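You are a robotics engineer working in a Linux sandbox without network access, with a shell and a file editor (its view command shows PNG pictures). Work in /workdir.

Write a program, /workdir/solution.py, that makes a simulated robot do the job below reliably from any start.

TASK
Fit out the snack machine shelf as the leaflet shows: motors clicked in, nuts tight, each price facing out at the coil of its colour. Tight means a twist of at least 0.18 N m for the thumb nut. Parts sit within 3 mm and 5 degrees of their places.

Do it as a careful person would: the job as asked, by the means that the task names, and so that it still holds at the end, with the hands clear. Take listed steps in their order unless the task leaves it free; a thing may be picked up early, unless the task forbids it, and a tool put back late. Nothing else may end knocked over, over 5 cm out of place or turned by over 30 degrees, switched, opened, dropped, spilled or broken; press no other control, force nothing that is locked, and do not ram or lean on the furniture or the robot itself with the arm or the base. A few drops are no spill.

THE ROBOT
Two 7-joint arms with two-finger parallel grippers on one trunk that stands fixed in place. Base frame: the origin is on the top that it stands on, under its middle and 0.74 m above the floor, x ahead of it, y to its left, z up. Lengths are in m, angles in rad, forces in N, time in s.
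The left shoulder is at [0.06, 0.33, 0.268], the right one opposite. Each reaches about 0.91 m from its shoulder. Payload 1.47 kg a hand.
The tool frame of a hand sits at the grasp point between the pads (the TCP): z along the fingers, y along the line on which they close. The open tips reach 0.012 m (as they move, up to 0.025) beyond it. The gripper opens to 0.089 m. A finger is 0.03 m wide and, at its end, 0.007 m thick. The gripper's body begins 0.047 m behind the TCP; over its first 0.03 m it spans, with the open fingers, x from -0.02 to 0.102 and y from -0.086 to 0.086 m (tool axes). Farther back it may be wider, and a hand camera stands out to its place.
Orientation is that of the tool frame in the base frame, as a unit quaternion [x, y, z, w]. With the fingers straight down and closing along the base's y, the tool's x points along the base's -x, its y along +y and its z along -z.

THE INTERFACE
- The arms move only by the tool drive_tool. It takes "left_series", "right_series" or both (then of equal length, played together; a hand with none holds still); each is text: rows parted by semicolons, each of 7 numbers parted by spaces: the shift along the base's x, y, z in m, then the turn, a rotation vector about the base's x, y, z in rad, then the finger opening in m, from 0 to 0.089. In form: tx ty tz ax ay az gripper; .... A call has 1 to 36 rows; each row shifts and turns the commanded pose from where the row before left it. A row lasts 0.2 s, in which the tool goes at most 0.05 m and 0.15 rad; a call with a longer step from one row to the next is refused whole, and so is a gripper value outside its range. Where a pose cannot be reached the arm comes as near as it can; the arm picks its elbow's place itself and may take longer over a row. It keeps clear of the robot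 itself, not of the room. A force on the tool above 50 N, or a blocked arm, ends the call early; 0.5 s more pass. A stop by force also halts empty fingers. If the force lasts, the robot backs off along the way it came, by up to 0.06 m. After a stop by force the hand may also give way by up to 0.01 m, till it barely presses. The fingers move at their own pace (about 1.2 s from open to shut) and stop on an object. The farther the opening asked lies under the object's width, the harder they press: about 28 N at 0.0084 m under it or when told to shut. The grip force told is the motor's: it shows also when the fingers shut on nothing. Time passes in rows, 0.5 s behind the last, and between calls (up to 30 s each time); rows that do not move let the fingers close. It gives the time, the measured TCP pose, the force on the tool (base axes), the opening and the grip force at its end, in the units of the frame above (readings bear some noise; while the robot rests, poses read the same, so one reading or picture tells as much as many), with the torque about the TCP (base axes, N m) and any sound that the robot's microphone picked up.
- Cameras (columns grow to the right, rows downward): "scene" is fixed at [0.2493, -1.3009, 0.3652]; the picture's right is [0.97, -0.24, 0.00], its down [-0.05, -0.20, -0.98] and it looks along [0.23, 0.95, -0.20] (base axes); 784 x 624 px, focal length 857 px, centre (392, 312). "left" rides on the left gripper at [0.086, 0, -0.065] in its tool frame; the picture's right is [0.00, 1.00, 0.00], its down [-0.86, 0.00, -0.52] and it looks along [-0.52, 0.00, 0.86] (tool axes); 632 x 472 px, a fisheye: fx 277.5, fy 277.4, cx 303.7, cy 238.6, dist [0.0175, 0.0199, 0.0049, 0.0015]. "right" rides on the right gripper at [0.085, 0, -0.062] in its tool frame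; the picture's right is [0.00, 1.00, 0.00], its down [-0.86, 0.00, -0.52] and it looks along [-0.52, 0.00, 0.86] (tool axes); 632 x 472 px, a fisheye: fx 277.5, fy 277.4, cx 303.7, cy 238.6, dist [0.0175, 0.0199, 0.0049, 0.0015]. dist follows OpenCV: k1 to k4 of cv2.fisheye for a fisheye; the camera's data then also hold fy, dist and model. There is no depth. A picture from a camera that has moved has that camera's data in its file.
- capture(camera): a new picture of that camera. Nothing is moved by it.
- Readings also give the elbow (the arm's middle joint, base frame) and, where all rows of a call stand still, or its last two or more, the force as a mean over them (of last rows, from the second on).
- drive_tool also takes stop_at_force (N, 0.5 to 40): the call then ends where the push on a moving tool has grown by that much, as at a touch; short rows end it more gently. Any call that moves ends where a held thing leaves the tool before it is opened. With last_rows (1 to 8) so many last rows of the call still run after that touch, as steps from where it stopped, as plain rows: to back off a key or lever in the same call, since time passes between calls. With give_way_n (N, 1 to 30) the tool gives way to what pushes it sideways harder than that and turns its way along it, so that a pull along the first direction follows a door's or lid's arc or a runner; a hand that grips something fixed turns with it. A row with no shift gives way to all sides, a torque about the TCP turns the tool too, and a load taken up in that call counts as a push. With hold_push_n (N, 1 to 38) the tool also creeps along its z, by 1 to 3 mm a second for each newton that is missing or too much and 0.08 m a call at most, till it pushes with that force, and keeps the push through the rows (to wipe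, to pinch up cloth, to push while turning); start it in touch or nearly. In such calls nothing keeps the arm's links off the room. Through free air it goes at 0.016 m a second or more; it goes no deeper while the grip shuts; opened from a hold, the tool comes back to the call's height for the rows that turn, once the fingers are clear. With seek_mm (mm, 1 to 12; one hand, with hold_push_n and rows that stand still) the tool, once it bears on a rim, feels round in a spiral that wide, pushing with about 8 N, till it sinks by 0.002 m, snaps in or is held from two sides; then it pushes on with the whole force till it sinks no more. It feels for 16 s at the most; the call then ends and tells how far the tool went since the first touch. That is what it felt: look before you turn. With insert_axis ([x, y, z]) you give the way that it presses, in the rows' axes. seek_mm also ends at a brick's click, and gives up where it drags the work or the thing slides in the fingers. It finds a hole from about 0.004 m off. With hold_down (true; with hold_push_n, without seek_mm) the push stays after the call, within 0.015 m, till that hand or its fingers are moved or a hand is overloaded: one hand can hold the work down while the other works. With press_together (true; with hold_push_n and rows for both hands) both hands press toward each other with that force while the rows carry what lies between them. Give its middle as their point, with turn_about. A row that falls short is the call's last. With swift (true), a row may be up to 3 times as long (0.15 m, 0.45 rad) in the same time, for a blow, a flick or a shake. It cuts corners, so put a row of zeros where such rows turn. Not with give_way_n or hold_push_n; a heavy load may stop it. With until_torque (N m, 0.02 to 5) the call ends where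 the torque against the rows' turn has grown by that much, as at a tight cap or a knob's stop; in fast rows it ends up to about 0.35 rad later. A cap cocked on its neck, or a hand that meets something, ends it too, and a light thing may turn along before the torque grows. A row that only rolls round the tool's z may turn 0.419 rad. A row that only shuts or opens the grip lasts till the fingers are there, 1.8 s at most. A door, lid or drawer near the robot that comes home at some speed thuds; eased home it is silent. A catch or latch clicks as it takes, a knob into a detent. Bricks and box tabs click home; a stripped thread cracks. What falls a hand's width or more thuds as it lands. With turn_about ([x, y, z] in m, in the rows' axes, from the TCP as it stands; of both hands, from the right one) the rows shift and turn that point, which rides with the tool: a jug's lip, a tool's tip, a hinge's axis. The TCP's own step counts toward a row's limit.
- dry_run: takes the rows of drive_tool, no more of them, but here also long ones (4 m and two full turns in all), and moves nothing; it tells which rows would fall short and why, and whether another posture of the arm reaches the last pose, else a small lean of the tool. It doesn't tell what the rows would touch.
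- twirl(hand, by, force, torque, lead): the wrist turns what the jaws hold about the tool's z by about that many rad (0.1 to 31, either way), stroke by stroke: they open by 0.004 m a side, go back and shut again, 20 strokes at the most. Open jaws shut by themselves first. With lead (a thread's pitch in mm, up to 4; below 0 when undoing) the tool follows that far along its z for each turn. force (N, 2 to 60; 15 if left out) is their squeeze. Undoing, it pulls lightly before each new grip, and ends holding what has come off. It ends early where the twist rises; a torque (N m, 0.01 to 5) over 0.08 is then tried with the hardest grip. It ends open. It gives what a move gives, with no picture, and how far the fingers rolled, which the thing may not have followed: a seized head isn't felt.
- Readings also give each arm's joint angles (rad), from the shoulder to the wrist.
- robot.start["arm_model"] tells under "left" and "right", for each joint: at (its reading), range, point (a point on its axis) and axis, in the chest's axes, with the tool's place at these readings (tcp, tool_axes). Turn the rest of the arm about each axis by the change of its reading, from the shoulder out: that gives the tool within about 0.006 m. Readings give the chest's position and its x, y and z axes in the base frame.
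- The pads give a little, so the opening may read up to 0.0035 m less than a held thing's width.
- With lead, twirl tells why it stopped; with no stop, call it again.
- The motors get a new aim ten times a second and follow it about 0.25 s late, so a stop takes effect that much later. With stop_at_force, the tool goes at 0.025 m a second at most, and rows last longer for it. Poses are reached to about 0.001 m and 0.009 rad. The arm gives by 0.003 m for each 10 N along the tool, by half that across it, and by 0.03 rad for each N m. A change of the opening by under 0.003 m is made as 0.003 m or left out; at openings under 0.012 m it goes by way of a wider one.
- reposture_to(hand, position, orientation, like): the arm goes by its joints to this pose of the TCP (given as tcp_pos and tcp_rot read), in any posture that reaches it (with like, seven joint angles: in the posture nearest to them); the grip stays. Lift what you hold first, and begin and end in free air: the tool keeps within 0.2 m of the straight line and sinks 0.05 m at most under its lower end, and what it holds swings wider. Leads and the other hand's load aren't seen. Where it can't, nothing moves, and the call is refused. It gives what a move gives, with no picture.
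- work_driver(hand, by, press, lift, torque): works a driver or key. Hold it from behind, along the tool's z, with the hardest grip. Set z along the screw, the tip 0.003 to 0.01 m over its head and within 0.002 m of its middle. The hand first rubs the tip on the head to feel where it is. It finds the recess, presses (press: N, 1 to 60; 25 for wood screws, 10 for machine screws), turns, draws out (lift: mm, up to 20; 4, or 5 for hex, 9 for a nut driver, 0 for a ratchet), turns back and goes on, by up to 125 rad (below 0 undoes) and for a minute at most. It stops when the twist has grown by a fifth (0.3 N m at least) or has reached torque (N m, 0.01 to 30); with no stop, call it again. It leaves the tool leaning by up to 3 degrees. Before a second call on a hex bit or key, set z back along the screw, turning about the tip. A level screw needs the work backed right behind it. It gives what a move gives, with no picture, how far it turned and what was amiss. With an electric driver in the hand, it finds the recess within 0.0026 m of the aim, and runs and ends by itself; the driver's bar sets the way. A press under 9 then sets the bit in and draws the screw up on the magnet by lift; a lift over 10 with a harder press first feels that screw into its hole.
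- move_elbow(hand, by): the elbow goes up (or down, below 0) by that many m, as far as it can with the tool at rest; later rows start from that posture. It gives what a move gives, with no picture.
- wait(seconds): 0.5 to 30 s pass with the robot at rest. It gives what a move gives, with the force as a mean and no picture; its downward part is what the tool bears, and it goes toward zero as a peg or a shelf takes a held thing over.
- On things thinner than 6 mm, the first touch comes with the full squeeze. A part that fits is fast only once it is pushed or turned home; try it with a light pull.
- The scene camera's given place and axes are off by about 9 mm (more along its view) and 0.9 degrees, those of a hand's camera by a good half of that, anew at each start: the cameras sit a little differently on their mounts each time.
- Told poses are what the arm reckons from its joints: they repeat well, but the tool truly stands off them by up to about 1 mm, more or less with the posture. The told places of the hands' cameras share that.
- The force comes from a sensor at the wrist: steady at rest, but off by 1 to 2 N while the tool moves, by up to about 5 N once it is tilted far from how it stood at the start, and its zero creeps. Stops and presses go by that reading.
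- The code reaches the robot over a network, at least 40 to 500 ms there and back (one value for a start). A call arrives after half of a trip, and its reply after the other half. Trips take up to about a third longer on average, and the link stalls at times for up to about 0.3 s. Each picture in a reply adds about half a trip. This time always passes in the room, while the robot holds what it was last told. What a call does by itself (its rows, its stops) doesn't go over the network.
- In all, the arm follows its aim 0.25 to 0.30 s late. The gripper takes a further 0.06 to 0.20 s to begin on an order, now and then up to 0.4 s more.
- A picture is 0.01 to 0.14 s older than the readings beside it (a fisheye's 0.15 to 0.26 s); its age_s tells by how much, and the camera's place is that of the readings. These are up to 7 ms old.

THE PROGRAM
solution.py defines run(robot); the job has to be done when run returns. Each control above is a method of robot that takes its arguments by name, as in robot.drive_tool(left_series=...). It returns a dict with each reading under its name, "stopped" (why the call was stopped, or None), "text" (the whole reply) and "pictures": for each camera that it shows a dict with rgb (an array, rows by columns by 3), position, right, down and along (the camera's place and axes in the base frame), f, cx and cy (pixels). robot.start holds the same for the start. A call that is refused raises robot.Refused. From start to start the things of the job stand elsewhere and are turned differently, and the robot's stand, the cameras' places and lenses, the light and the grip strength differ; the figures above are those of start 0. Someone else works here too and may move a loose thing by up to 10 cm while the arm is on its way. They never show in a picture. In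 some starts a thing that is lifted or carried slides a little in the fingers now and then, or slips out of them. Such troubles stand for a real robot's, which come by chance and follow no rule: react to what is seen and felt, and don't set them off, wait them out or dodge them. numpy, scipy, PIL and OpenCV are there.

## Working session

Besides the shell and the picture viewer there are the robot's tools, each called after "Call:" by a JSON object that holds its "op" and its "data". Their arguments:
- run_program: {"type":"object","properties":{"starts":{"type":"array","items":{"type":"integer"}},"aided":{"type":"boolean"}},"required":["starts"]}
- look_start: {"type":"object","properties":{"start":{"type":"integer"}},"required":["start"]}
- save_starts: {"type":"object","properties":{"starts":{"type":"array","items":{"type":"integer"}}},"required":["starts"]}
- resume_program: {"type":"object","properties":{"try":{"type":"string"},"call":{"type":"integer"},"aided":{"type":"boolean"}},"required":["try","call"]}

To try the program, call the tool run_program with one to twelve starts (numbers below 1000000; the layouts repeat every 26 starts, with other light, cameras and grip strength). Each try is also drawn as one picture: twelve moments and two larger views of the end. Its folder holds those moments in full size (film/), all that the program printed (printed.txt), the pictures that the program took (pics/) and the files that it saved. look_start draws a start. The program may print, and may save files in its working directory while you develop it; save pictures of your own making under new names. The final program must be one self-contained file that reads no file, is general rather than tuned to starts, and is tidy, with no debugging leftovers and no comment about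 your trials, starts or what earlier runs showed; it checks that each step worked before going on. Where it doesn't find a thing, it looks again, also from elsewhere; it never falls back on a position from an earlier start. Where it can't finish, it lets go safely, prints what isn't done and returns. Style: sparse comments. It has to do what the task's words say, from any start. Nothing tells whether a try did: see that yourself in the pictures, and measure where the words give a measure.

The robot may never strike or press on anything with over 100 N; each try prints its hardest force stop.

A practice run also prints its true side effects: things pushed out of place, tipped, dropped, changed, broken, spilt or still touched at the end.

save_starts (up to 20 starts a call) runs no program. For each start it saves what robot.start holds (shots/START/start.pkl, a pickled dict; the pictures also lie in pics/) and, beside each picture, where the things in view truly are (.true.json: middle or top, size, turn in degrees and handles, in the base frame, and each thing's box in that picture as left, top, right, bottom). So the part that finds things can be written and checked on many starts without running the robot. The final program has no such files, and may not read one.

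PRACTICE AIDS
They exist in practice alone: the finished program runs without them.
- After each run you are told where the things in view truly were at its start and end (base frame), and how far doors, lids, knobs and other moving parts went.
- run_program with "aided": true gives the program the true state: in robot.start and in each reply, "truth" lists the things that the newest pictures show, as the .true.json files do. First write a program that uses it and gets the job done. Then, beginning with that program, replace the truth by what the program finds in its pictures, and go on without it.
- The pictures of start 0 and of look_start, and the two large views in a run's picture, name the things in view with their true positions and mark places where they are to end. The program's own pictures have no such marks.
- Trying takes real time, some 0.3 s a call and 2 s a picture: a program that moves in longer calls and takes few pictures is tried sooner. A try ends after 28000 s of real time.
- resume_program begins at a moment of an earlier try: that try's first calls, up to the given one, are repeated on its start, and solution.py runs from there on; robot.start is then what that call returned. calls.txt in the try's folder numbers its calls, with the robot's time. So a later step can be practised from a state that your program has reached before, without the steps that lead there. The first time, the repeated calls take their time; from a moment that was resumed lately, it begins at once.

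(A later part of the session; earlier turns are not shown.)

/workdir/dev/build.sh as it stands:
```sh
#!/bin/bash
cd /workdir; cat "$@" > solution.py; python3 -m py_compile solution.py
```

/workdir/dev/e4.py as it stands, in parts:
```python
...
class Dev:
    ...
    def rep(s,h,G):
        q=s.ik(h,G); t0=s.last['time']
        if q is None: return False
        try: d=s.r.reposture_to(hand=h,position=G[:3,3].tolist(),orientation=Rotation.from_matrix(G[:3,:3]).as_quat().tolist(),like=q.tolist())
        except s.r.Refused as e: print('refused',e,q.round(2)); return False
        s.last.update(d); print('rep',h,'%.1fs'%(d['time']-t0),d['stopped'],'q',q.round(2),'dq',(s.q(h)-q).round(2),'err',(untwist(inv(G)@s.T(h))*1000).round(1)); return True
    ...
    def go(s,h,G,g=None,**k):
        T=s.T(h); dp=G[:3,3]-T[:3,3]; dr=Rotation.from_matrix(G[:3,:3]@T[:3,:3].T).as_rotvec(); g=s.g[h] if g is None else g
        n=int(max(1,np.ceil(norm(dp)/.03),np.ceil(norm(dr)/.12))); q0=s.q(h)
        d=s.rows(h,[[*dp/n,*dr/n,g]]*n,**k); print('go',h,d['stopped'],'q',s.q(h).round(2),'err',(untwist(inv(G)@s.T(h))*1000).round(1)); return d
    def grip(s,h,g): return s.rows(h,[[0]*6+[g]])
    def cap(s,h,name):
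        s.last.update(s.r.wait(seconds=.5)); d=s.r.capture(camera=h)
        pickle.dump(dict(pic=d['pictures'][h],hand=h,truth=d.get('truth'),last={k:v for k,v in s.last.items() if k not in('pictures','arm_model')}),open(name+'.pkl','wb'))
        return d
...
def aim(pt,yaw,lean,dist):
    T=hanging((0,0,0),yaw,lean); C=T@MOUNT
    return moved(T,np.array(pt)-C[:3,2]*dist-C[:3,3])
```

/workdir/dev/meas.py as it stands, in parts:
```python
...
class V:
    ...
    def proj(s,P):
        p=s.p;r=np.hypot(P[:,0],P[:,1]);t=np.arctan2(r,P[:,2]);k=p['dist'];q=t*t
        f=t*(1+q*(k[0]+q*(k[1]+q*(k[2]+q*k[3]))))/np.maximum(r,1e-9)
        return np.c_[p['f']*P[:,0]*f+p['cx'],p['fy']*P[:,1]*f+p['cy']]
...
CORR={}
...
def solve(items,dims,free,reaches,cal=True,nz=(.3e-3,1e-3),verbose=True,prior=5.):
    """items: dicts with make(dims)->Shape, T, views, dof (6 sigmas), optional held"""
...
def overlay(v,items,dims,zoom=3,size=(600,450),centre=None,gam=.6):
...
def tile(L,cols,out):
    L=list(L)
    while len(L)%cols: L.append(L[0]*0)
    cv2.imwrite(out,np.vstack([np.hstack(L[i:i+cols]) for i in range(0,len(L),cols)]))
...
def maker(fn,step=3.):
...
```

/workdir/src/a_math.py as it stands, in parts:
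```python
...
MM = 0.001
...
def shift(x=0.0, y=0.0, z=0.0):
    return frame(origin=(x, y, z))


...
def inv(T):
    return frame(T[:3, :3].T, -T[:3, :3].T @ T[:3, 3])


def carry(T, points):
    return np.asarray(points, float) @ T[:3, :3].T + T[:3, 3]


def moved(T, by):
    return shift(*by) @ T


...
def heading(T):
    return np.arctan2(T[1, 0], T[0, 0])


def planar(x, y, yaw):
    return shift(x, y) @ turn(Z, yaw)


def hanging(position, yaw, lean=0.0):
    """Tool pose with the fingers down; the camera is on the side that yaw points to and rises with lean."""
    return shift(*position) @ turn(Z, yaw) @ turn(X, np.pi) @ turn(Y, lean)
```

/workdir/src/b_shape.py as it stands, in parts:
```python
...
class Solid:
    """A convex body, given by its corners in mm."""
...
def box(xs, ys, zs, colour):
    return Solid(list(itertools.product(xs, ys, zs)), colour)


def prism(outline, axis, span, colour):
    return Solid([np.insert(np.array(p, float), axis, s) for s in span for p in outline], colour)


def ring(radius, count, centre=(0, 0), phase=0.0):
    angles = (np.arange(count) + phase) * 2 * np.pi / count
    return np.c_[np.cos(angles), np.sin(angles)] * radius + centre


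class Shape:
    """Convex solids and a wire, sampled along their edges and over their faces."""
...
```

View /workdir/v/a.png

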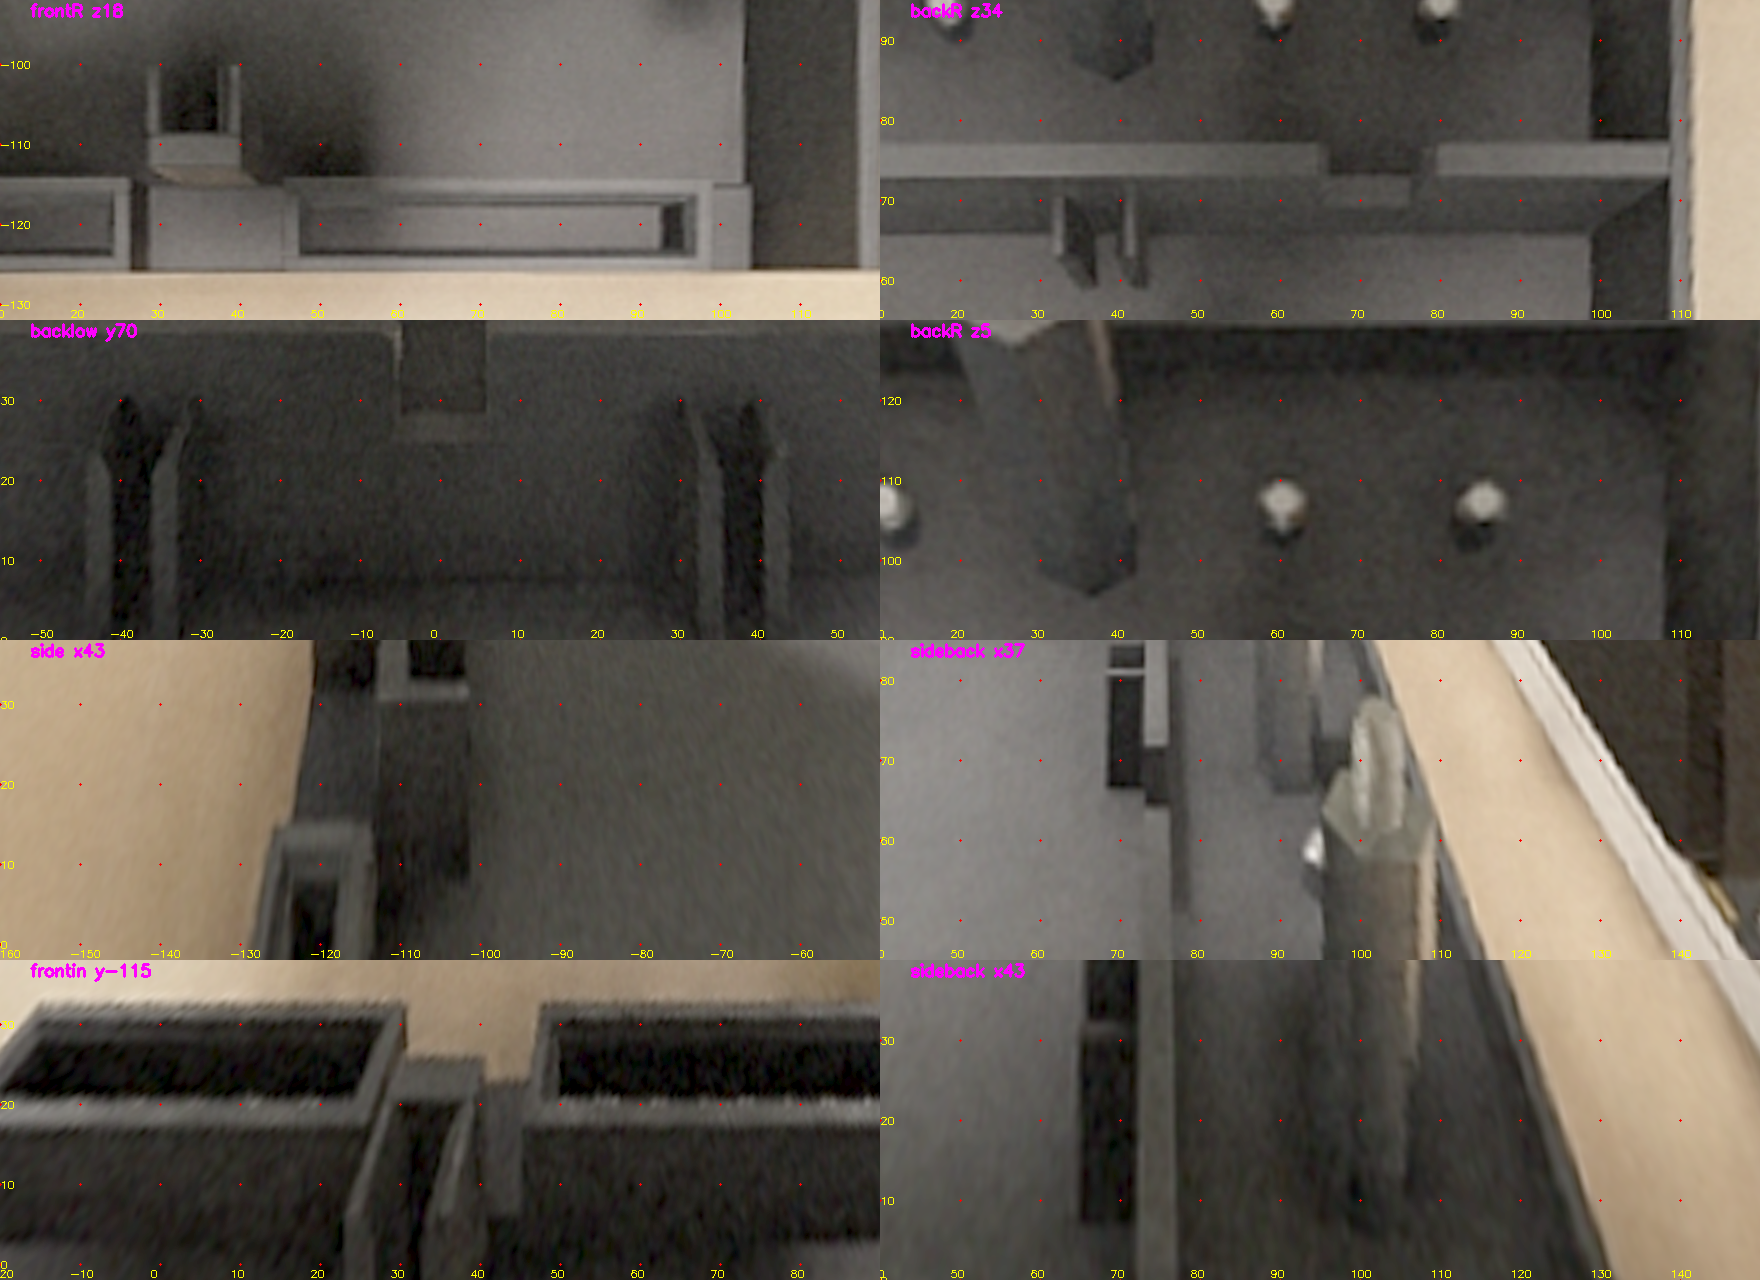

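```bash
cd /workdir; cat > dev/m3.py <<'E'
exec(open('/workdir/dev/meas.py').read())
C,T7,T5=pickle.load(open('dev/m2.pkl','rb'));CORR.update(C)
mode=sys.argv[1] if len(sys.argv)>1 else 'cam'
vs=[V(f,mode) for f in sorted(glob.glob('runs/007_start20/cal_*.pkl'))]
ws={n:V(f'runs/005_start2/{n}.pkl',mode) for n in 'top backL backR backlow backlowR front frontR frontlow side sideback frontin'.split()}
def shelf(d):
    S=[box((s*d.xi,s*d.xo),(-d.yo,d.yo),(0,d.hw),0) for s in(1,-1)]
    S+=[box((-d.xi,d.xi),(-d.yo,d.yo),(0,d.fl),0),box((-d.xi,d.xi),(d.ly,d.yo),(d.fl,d.lz),0),box((-d.xi,d.xi),(-d.yo,d.fy),(d.fl,d.fz),0),
        box((-d.xi,d.xi),(d.b0,d.b1),(d.fl,d.nz),0)]
    xs=[-d.xi,-d.p-d.nw,-d.p+d.nw,-d.nw,d.nw,d.p-d.nw,d.p+d.nw,d.xi]
    S+=[box(xs[i:i+2],(d.b0,d.b1),(d.nz,d.bz),0) for i in(0,2,4,6)]
    for x in(-d.p,0,d.p):
        for s in(1,-1):
            S.append(Solid(np.r_[np.c_[ring(d.pr,12,(x+s*d.px,d.py)),[d.fl]*12],np.c_[ring(d.pr,12,(x+s*d.px,d.py)),[d.pz]*12]],0))
            S.append(prism([(x+s*d.ko,d.fz),(x+s*d.ko,d.kz),(x+s*(d.ki+d.kc),d.kz),(x+s*d.ki,d.kz-d.kd),(x+s*d.ki,d.fz)],1,(-d.yo,d.fy),0))
            e=-d.yo if s<0 else d.fy
            S.append(prism([(e,d.fz),(e,d.kz),(d.ky+s*(d.kh+d.kc),d.kz),(d.ky+s*d.kh,d.kz-d.kd),(d.ky+s*d.kh,d.fz)],0,(x-d.ko,x+d.ko),0))
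    for x in(-d.p/2,d.p/2):
        S+=[prism(ring(d.hr,6,(x,d.hy),.5),2,(d.fl,d.hz),0),prism(ring(d.sr,12,(x,d.hy)),2,(d.hz,d.sz),0),box((x-d.go,x+d.go),(d.e0,d.e1),(d.fl,d.gz),0)]
        for s in(1,-1):
            for ys in((d.e1,d.g1),(d.g0,d.b0)):
                S.append(prism([(x+s*d.go,d.fl),(x+s*d.go,d.gz),(x+s*(d.gi+d.gc),d.gz),(x+s*d.gi,d.gz-d.gd),(x+s*d.gi,d.fl)],1,ys,0))
    return S
dims=dict(xi=108,xo=111,yo=126,hw=36,fl=4.5,ly=123,lz=12,fy=-114,fz=8,b0=72.5,b1=76.5,nz=23,bz=35,p=72,nw=5.2,pr=2.4,px=12,py=103,pz=10,
 ko=27,kz=20,ki=23.6,kc=1.5,kd=2.5,ky=-120,kh=3,hr=6.9,hy=102.5,hz=63,sr=2.8,sz=77,go=5.5,e0=-112.5,e1=-108.5,gz=30,g1=-101.5,g0=65.5,gi=2.5,gc=1.8,gd=5)
mk=maker(shelf,2)
I=[dict(make=mk,T=T5,views=list(ws.values()),dof=[.002,.002,0,0,0,.01]),dict(make=mk,T=T7,views=vs,dof=[.002,.002,0,0,0,.01])]
free=[k for k in dims if k not in()]
solve(I,dims,free,[4,3,3,2,2,1.5,1.5],prior=1.5)
pickle.dump((CORR,I[1]['T'],I[0]['T'],dims),open('dev/m3.pkl','wb'))
if mode=='cam': tile([overlay(ws[n],I,dims,4,(900,600),c) for n,c in(('backR',(50,90,20)),('frontin',(30,-110,10)),('backlow',(0,70,30)),('front',(30,-110,10)))],2,'v/a.png')
E
python3 dev/m3.py tcp | grep -v =; time python3 dev/m3.py
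```

```text
n 62577 strong 0.81 median |r| 0.143 inl 0.88
005_start2right [-4.32 -1.05 15.49 -3.66 -0.32 -2.82]
007_start20left [-5.18  5.9   2.81  1.91  4.98  9.73]
007_start20right [ 0.97 -5.03  1.88  2.35  0.09 -5.66]
noise rms [0.18 0.17 0.17 0.64 0.61 0.37]
n 62575 strong 0.81 median |r| 0.144 inl 0.88
xi=108.25(0.08) xo=111.04(0.09) yo=124.54(0.09) hw=36.95(0.22) fl=5.44(0.22) ly=124.53(0.10) lz=16.89(0.23) fy=-112.89(0.09) fz=9.12(0.24) b0=73.34(0.06) b1=77.39(0.07) nz=23.20(0.24) bz=37.23(0.22) p=72.03(0.06) nw=6.06(0.05) pr=2.70(0.05) px=11.91(0.07) py=105.12(0.12) pz=12.11(0.26) ko=26.47(0.04) kz=20.23(0.22) ki=23.51(0.09) kc=1.08(0.06) kd=2.50(1.50) ky=-118.90(0.09) kh=2.88(0.06) hr=7.03(0.02) hy=103.35(0.08) hz=63.45(0.23) sr=2.78(0.07) sz=75.52(0.24) go=5.33(0.03) e0=-112.56(0.11) e1=-108.95(0.12) gz=29.16(0.23) g1=-100.89(0.10) g0=65.54(0.07) gi=2.46(0.04) gc=1.32(0.07) gd=3.67(0.59)
005_start2right [-4.15 -0.81 15.32 -3.67 -0.61 -2.42]
007_start20left [-5.39  6.41  2.5   1.9   5.05 10.18]
007_start20right [ 0.97 -4.78  1.87  2.35 -0.15 -5.37]
noise rms [0.15 0.21 0.14 0.65 0.55 0.36]
real	0m13.277s
user	0m24.311s
sys	0m1.131s
```

View /workdir/v/a.png

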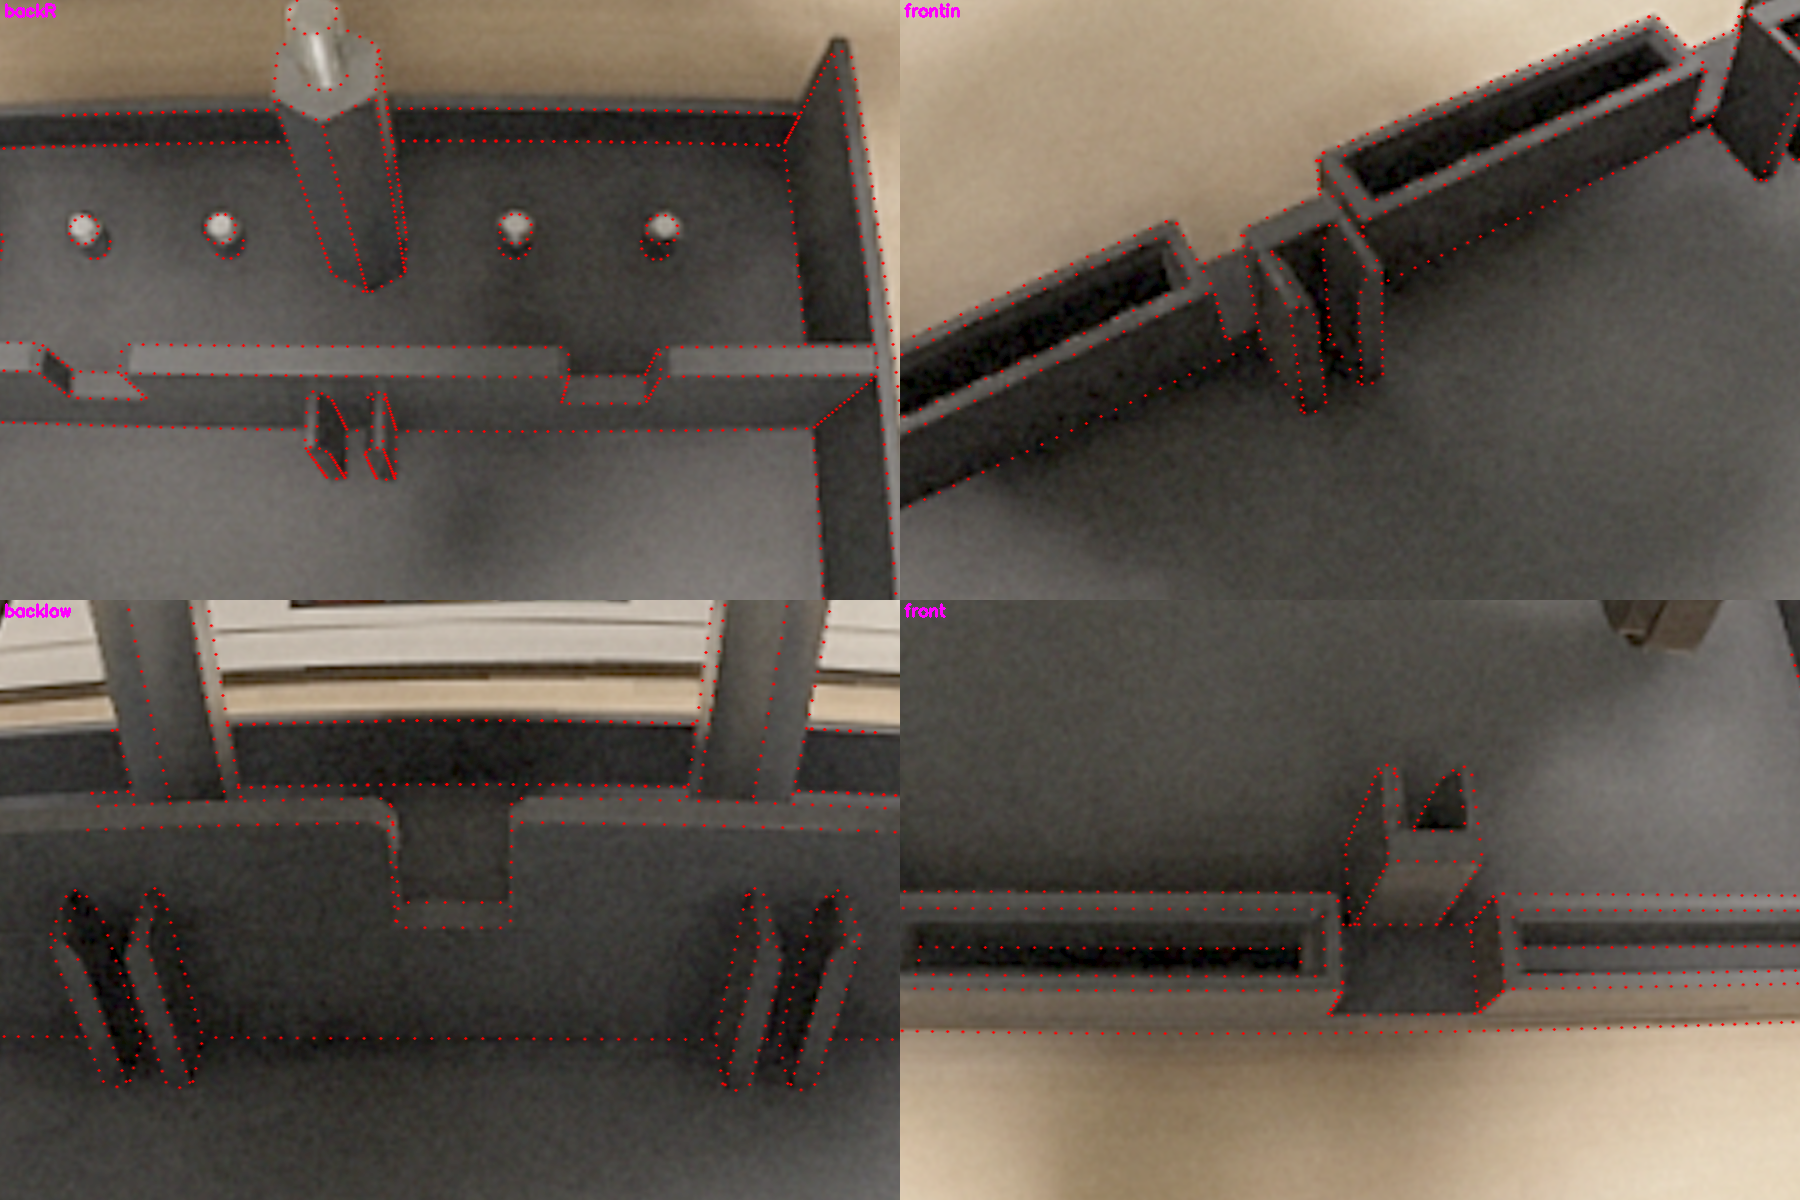

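```bash
cd /workdir; cat > dev/e5r.py <<'E'
def run(robot):
    np.set_printoptions(suppress=True,linewidth=200)
    b=Dev(robot); T=robot.start['truth']
    N=lambda n:[t for t in T if n in t['name']]
    park={'left':hanging((.32,.45,.33),0),'right':hanging((.32,-.5,.33),0)}
    b.rep('left',park['left'])
    def around(h,name,t,L):
        S=planar(*t['centre'][:2],np.radians(t['yaw']))
        for i,(pt,yaw,lean,dist) in enumerate(L):
            G=aim(carry(S,pt),np.radians(yaw+t['yaw']),lean,dist)
            G=moved(G,(0,0,max(0,.085-G[2,3])))
            if b.rep(h,moved(G,(0,0,.07))):
                b.go(h,G); b.cap(h,'%s%d'%(name,i)); b.go(h,moved(G,(0,0,.07)))
    h='right'
    M=N('coil motor')
    around(h,'ms',M[1],[((0,0,.03),y,l,.16) for y,l in((-90,-.1),(-30,0),(30,.1),(90,0),(-140,.3))])
    around(h,'ml',M[0],[((0,0,.03),y,l,.16) for y,l in((-90,-.3),(-20,-.3),(90,-.3),(180,-.3))])
    around(h,'tag',N('green price')[0],[((0,0,.02),y,l,.16) for y,l in((-90,-.1),(0,.2),(90,-.1),(150,0))])
    around(h,'cov',N('cover')[0],[((0,0,.0),y,l,.18) for y,l in((-90,.4),(0,0),(90,-.2))])
    around(h,'nut',N('nut')[0],[((0,0,.01),y,l,.15) for y,l in((-90,.4),(0,-.3),(120,-.3))])
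    for g in (.075,.045,.026,.005):
        b.grip(h,g); b.cap(h,'own_right%d'%(g*1000))
    b.grip(h,.089)
    b.rep(h,park[h]); h='left'
    for c in('green','yellow','red'):
        around(h,c,N(c+' snack')[0],[((0,.06,.03),90,0,.16),((0,.06,.03),0,0,.16),((0,.06,.03),180,0,.16),((0,0,.03),-70,.4,.2),((0,0,.03),20,.3,.2)][:5 if c!='red' else 5])
    around(h,'div',N('lane')[0],[((0,0,.03),0,-.2,.19),((0,0,.03),180,-.2,.19),((0,-.05,.03),-60,-.1,.18),((0,.05,.03),70,0,.18),((0,0,.03),100,.4,.2)])
    b.rep(h,hanging((.35,.1,.2),0))
    for g in (.089,.075,.058,.045,.03,.012,0):
        b.grip(h,g); b.cap(h,'own_left%d'%(g*1000))
E
dev/build.sh src/a_math.py src/c_kin.py dev/e4.py dev/e5r.py
```

```text
(no output)
```

Call:
{"op": "run_program", "data": {"starts": [20], "aided": true}}

```text
start 20: the program ran to its end; ended at 353 s after 232 calls; force stops 0; side effects: none; picture: runs/008_start20/film.png
truly, at the start (base frame, m): snack machine shelf middle [0.37, -0.1, 0.039], turned -90.0 degrees; lane divider middle [0.375, 0.38, 0.036], turned -96.0 degrees; lane divider middle [0.37, 0.337, 0.036], turned -96.0 degrees; red snack coil middle [0.535, 0.263, 0.028], turned 175.0 degrees; red price tag middle [0.365, -0.385, 0.021], turned -89.0 degrees; yellow snack coil middle [0.313, 0.259, 0.028], turned -86.0 degrees; yellow price tag middle [0.255, -0.387, 0.021], turned -89.0 degrees; green snack coil middle [0.304, 0.069, 0.028], turned -96.0 degrees; green price tag middle [0.31, -0.386, 0.021], turned -89.0 degrees; motor cover middle [0.477, -0.449, 0.011], turned -81.0 degrees; coil motor middle [0.171, -0.149, 0.02], turned 164.0 degrees; coil motor middle [0.258, -0.293, 0.029], turned -83.0 degrees; coil motor middle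 [0.516, -0.264, 0.02], turned -113.0 degrees; thumb nut middle [0.326, -0.54, 0.008], turned 70.0 degrees; thumb nut middle [0.382, -0.484, 0.008], turned 155.0 degrees; leaflet middle [0.674, -0.1, 0.133], turned -90.0 degrees
truly, at the end (base frame, m): snack machine shelf middle [0.37, -0.1, 0.039], turned -90.0 degrees; lane divider middle [0.375, 0.38, 0.036], turned -96.0 degrees; lane divider middle [0.37, 0.337, 0.036], turned -96.0 degrees; red snack coil middle [0.535, 0.263, 0.028], turned 175.0 degrees; red price tag middle [0.365, -0.385, 0.021], turned -89.0 degrees; yellow snack coil middle [0.313, 0.259, 0.028], turned -86.0 degrees; yellow price tag middle [0.255, -0.387, 0.021], turned -89.0 degrees; green snack coil middle [0.304, 0.069, 0.028], turned -96.0 degrees; green price tag middle [0.31, -0.386, 0.021], turned -89.0 degrees; motor cover middle [0.477, -0.449, 0.011], turned -81.0 degrees; coil motor middle [0.079, -0.12, 0.02], turned 165.0 degrees; coil motor middle [0.258, -0.293, 0.029], turned -83.0 degrees; coil motor middle [0.516, -0.264, 0.02], turned -113.0 degrees; thumb nut middle [0.326, -0.54, 0.008], turned 70.0 degrees; thumb nut middle [0.382, -0.484, 0.008], turned 155.0 degrees; divider rack middle [0.373, 0.358, 0.011], turned -96.0 degrees
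 3.4s None q [ 0.34  0.26  0.    1.79 -0.34  1.35  2.29] dq [ 0.05 -0.   -0.05 -0.    0.01 -0.   -0.  ] err [-0.5 -0.3 -0.5  0.  -1.  -4.4]
go left None q [ 0.38  0.34 -0.06  1.88 -0.34  1.17  2.33] err [-0.1  0.7  0.5 -2.3  1.8  5.3]
go left None q [ 0.39  0.26 -0.06  1.79 -0.32  1.34  2.28] err [ 0.2 -0.1  0.2  0.7  0.7 -1.4]
rep left 6.6s None q [-0.26  0.35  0.4   1.66 -0.02  1.44 -2.74] dq [-0.03  0.01  0.04  0.   -0.01 -0.    0.01] err [-0.1 -0.   0.5 -0.4 -2.3 -2. ]
go left None q [-0.28  0.42  0.43  1.77 -0.06  1.27 -2.72] err [ 0.3  0.  -0.5  1.9 -2.1 -3.7]
go left None q [-0.29  0.36  0.44  1.65 -0.03  1.44 -2.73] err [-0.6 -0.5 -0.1 -1.8  1.7  3.8]
rep left 2.4s None q [ 0.07 -0.52  0.    2.64 -0.23  1.03 -1.49] dq [ 0.01  0.   -0.01 -0.   -0.01  0.    0.01] err [-0.1  0.2  0.5 -0.9 -0.  -3.6]
go left None q [ 0.06 -0.38 -0.01  2.75 -0.3   0.78 -1.42] err [ 0.5 -0.3 -0.1  0.1 -2.8  7.6]
go left None q [ 0.09 -0.52 -0.02  2.64 -0.24  1.03 -1.48] err [ 0.1  0.   0.1 -0.5  5.7 -2.3]
rep left 3.8s None q [-0.36 -0.37  0.    2.51  0.2   1.11  1.01] dq [-0.02  0.    0.02 -0.    0.01  0.   -0.01] err [-0.4  0.7  0.1 -0.8 -2.8 -0.8]
go left None q [-0.37 -0.25  0.02  2.62  0.24  0.88  0.95] err [ 0.2 -0.6 -0.1  1.1  1.3  1.8]
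go left None q [-0.38 -0.37  0.01  2.5   0.21  1.11  1.  ] err [ 0.4  0.2 -0.3 -0.8 -2.8 -0.8]
rep left 5.0s None q [ 0.26 -0.92 -0.4   2.85 -0.4   1.11 -2.56] dq [ 0.02 -0.   -0.02 -0.   -0.02  0.01  0.02] err [-0.3 -0.2  0.5  2.2  2.3 -2.7]
go left None q [ 0.25 -0.79 -0.52  2.98 -0.52  0.85 -2.52] err [ 0.7  0.  -0.2  2.2  2.3 -2.7]
go left None q [ 0.27 -0.93 -0.4   2.85 -0.41  1.12 -2.56] err [-0.  -0.3 -0.9 -5.4 -7.7  7.5]
rep left 3.2s None q [-0.11 -0.28  0.    2.44 -0.    0.97 -0.57] dq [ 0.04  0.   -0.04 -0.   -0.01 -0.    0.01] err [0.8 0.2 0.3 0.9 3.9 0.3]
go left None q [-0.07 -0.15 -0.04  2.54 -0.01  0.75 -0.56] err [-0.6 -0.2 -0.4 -2.4 -1.5  2.2]
go left None q [-0.07 -0.28 -0.04  2.44 -0.01  0.98 -0.56] err [-0.4 -0.4 -0.3 -1.9  0.4  2.2]
rep left 1.8s None q [-0.19 -0.99  0.    2.98  0.07  0.75 -0.16] dq [ 0.    0.    0.    0.   -0.   -0.    0.01] err [-0.4  0.   0.5  4.4 -0.8 -0.8]
go left None q [-0.17 -0.81 -0.02  3.12  0.08  0.44 -0.18] err [ 0.7 -0.  -0.4 -5.4 -1.5 -2.7]
go left None q [-0.18 -1.   -0.01  2.99  0.06  0.75 -0.16] err [-0.7  0.3 -0.1 -4.   4.9 -0.4]
rep left 1.9s None q [ 0.67 -0.3   0.    2.43 -0.    1.01  0.67] dq [-0.02  0.    0.02  0.    0.01 -0.   -0.  ] err [-0.5  0.6  0.2  2.   0.   0. ]
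```

```bash
cd /workdir; grep -i "refus\|no ik\|stopped in" runs/008_start20/printed.txt | cut -c1-200; cat > dev/m4.py <<'E'
exec(open('/workdir/dev/meas.py').read())
C,T7,T5,_=pickle.load(open('dev/m3.pkl','rb'))
for h in('left','right'): CORR['008_start20'+h]=C['007_start20'+h]; CORR['007_start20'+h]=C['007_start20'+h]
G=lambda n:[V(f) for f in sorted(glob.glob(f'runs/008_start20/{n}[0-9].pkl'))]
def P(x,y,a): return planar(x,y,np.radians(a))
def motor(d):
    c=.8
    S=[box((-d.fx,d.fx),(-d.fy,d.fy),(0,d.fz),0),prism([(s*a,t*b) for s in(1,-1) for t in(1,-1) for a,b in((d.bx-c,d.by),(d.bx,d.by-c))],2,(d.fz,d.h),0),
       box((-d.kx,d.kx),(d.ky,-d.by),(d.k0,d.k1),0),box((-d.lx,d.lx),(-d.ly,d.ly),(d.h,d.h+.1),0)]
    for s in(1,-1): S.append(prism([(s*d.kx,d.k1),(s*d.kx,d.k2),(s*(d.ki+d.kc),d.k2),(s*d.ki,d.k2-d.kd),(s*d.ki,d.k1)],1,(d.ky,-d.by),0))
    return S
def coil(d):
    S=[prism(ring(d.af/2/np.cos(np.pi/8),8,(0,d.zc),.5),1,(-d.t/2,d.t/2),0),box((-d.bx,d.bx),(d.t/2,d.bl),(d.zc-d.bz,d.zc+d.bz),0)]
    return S
def divider(d):
    return [prism([(-d.l,0),(d.l,0),(d.l,d.h),(-d.l+d.cy,d.h),(-d.l,d.cz)],0,(-d.t,d.t),0)]
def tag(d):
    return [box((-d.x,d.x),(-d.t,d.t),(8,d.h),0),box((-d.lx,d.lx),(-d.t-.1,-d.t),(d.l0,d.l1),0)]
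def cover(d):
    return [box((-d.x,d.x),(-d.y,d.y),(0,d.t),0),box((-d.hx,d.hx),(-d.hy,d.hy),(d.t,d.hz),0)]+[prism(ring(d.r,12,(s*d.ox,d.oy)),2,(d.t,d.t+.1),0) for s in(1,-1)]
def nut(d):
    return [prism(ring(d.r,20),2,(0,d.h),0),prism(ring(d.ri,12),2,(d.h,d.h+.1),0)]
if __name__=='__main__':
    out=[];dof=[.003,.003,0,0,0,.03]
    def do(name,fn,dims,I,fixed=(),show=(),zoom=4,c=None):
        mk=maker(fn,1.5)
        for it in I: it['make']=mk; it.setdefault('dof',dof)
        print('==',name)
        solve(I,dims,[],[6,4],cal=False,verbose=False); solve(I,dims,[k for k in dims if k not in fixed],[5,4,3,2,2,1.5],cal=False,prior=2)
        for it in I: print((it['T'][:3,3]*1000).round(1),np.degrees(heading(it['T'])).round(1))
        for v in show: out.append(overlay(v,I,dims,zoom,(460,400),c))
        return I
    ms=G('ms');ml=G('ml')
    do('motor',motor,dict(fx=20,fy=13,fz=9,bx=20,by=13,h=57,kx=14,ky=-26,k0=11,k1=20,k2=42,ki=3.6,kc=1.5,kd=3,lx=18,ly=11),[dict(T=P(.258,-.293,-83)@shift(0,.0065),views=ms)],show=ms[:3])
    cs={c:G(c) for c in('green','yellow','red')}
    I=do('coil',coil,dict(af=52,zc=26,t=12,bx=3,bz=6,bl=24),[dict(T=P(*a)@shift(0,.0735),views=cs[c]) for c,a in(('green',(.304,.069,-96)),('yellow',(.313,.259,-86)),('red',(.535,.263,175)))],show=[cs['green'][1]],c=(0,0,26),zoom=3)
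    pickle.dump([it['T'] for it in I],open('dev/coilT.pkl','wb'))
    dv=G('div')
    do('div',divider,dict(l=90.5,h=56,cy=20,cz=36,t=2),[dict(T=P(.375,.38,-96)@shift(0,0,.008),views=dv),dict(T=P(.37,.337,-96)@shift(0,0,.008),views=dv)],show=dv[:2],zoom=1.5)
    tg=G('tag')
    do('tag',tag,dict(x=23,t=2.5,h=32,lx=19,l0=13,l1=28),[dict(T=P(.31,-.386,-89)@shift(0,0,.005),views=tg)],show=[tg[0],tg[1],tg[2]],zoom=3)
    cv=G('cov')
    do('cover',cover,dict(x=104,y=24,t=2,hx=3,hy=18,hz=21,r=3.5,ox=36,oy=0),[dict(T=P(.477,-.449,-81),views=cv)],show=cv[1:3],zoom=2.5)
    nt=G('nut')
    do('nut',nut,dict(r=13,h=16,ri=3),[dict(T=P(.326,-.54,0),views=nt)],show=nt[1:2],zoom=7)
    tile(out,4,'v/a.png')
E
python3 dev/m4.py | grep -v "^008\|^noise"
```

```text
== motor
n 2369 strong 0.72 median |r| 0.217 inl 0.77
fx=19.87(0.13) fy=13.10(0.15) fz=11.02(0.42) bx=19.69(0.08) by=13.04(0.10) h=56.72(0.24) kx=14.02(0.08) ky=-25.93(0.11) k0=9.58(0.48) k1=20.22(0.74) k2=43.25(0.32) ki=4.28(0.19) kc=-0.11(0.25) kd=3.00(2.00) lx=17.04(0.07) ly=10.02(0.07)
[ 264.1 -292.8    0. ] -82.8
== coil
n 3271 strong 0.9 median |r| 0.204 inl 0.85
af=54.25(0.13) zc=27.20(0.23) t=11.65(0.06) bx=3.89(0.06) bz=5.09(0.18) bl=27.98(0.14)
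[372.5  60.6  -0. ] -96.5
[382.3 263.8  -0. ] -85.6
[528.9 193.6   0. ] 175.0
== div
n 4097 strong 0.87 median |r| 0.191 inl 0.88
l=90.02(0.12) h=55.52(0.13) cy=23.72(0.35) cz=35.47(0.32) t=1.83(0.02)
[375.4 379.5   8. ] -96.1
[370.7 335.8   8. ] -96.2
== tag
n 654 strong 0.9 median |r| 0.131 inl 0.96
x=22.84(0.11) t=2.43(0.06) h=31.62(0.21) lx=18.07(0.19) l0=14.15(0.34) l1=29.20(0.25)
[ 309.3 -386.6    5. ] -88.9
== cover
n 1682 strong 0.86 median |r| 0.2 inl 0.85
x=104.24(0.21) y=24.10(0.06) t=0.51(0.20) hx=3.93(0.08) hy=17.62(0.15) hz=18.06(0.38) r=3.87(0.12) ox=36.29(0.17) oy=0.05(0.17)
[ 476.8 -449.7    0. ] -80.8
== nut
n 305 strong 0.74 median |r| 0.297 inl 0.76
r=12.35(0.13) h=15.59(0.34) ri=3.18(0.17)
[ 326.  -540.9   -0. ] 0.1
```

View /workdir/v/a.png

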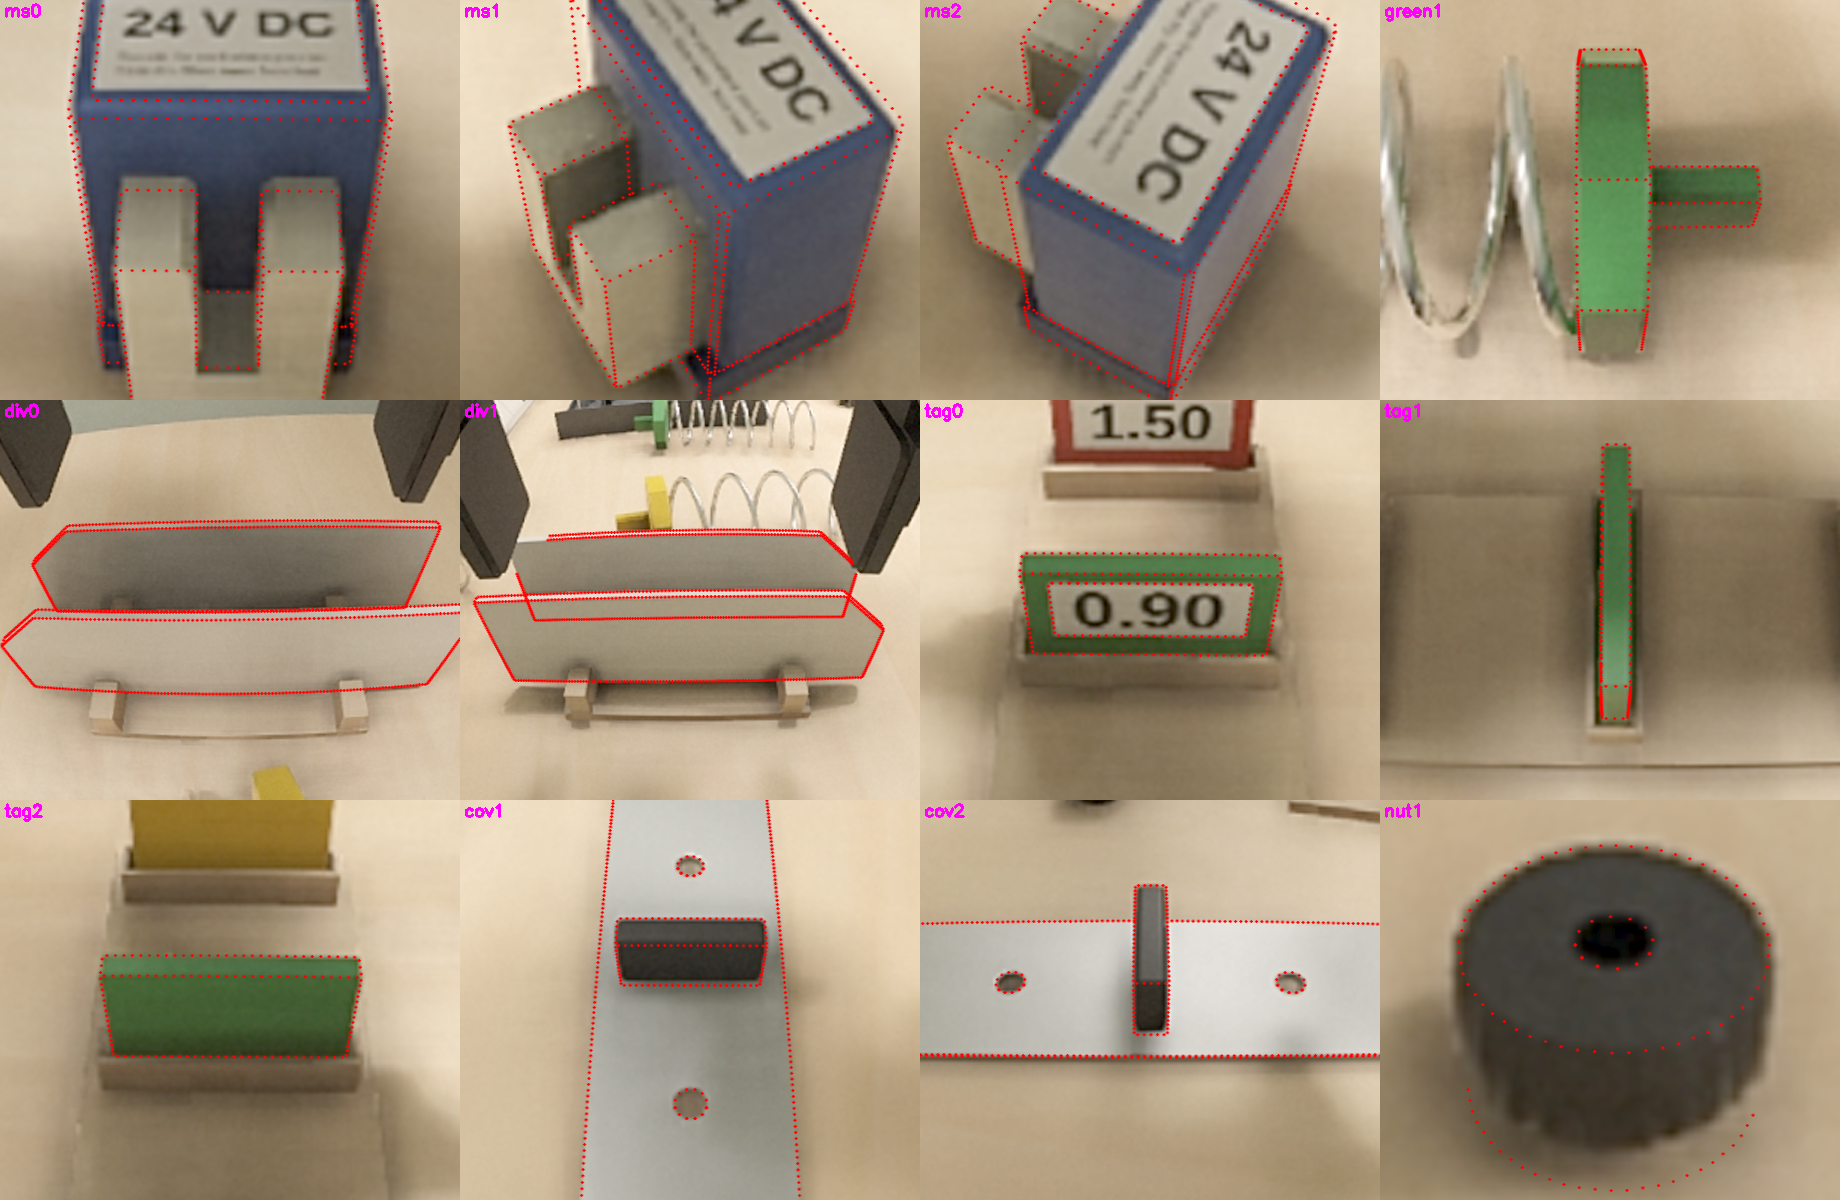

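```bash
cd /workdir; cat > dev/m5.py <<'E'
exec(open('/workdir/dev/m4.py').read().split("if __name__")[0])
from scipy.optimize import minimize
Ts=pickle.load(open('dev/coilT.pkl','rb'))
def wire(p,n,t=None):
    R,y0,pitch,ph,r=p; t=np.arange(0,n,.02) if t is None else t
    a=ph+2*np.pi*t*SG
    return np.c_[R*np.cos(a),y0-pitch*t,27.2+R*np.sin(a)]*MM
out=[]
for c,T,n in zip(('green','yellow','red'),Ts,(7,5,4)):
    vs=G(c)
    for v in vs:
        l=np.log(v.im+8); v.g=cv2.GaussianBlur(l[...,2]-l[...,0],(0,0),.8); v.g-=cv2.GaussianBlur(v.g,(0,0),8)
    def score(p,t=None,each=False):
        s=0
        for v in vs:
            u=v.proj(carry(inv(cam(v))@T,wire(p,n,np.arange(.3,n-.3,.02) if t is None else t))).astype('f4')
            s=s+cv2.remap(v.g,u[None,:,0],u[None,:,1],cv2.INTER_LINEAR)[0]
        return s if each else -s.mean()
    best=[]
    for SG in(1,-1):
        for pitch in np.arange(150/n,170/n,2/n):
            for ph in np.arange(0,6.28,.15): best.append((score([25,-7,pitch,ph,2]),SG,pitch,ph))
    _,SG,pitch,ph=min(best)
    r=minimize(lambda x:score([x[0],-7,x[1],x[2],2]),[25,pitch,ph],method='Nelder-Mead')
    p=[r.x[0],-7,r.x[1],r.x[2],2]; print(c,SG,r.x,np.degrees(r.x[2])%360,r.fun,r.x[1]*n)
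    for k in (1,3):
        v=vs[k]; dims=dict(af=54.3,zc=27.2,t=12,bx=4,bz=5,bl=28)
        mk=lambda d:Shape(coil(type('D',(),d)),3,wire(p,n)/MM,2)
        out.append(overlay(v,[dict(make=mk,T=T,views=vs)],dims,2.2 if k==3 else 3,(900,400),None if k==3 else (0,-40,27),.8))
tile(out,2,'v/a.png')
E
python3 dev/m5.py
```

```text
green 1 [21.83 22.78  5.49] 314.29689272624637 -0.13621076941490173 159.47391618341123
yellow 1 [25.07 32.26  5.21] 298.6557153072209 -0.15496347844600677 161.2777958285321
red 1 [25.63 39.99  5.15] 295.2226021692955 -0.5720645785331726 159.9729882345382
```

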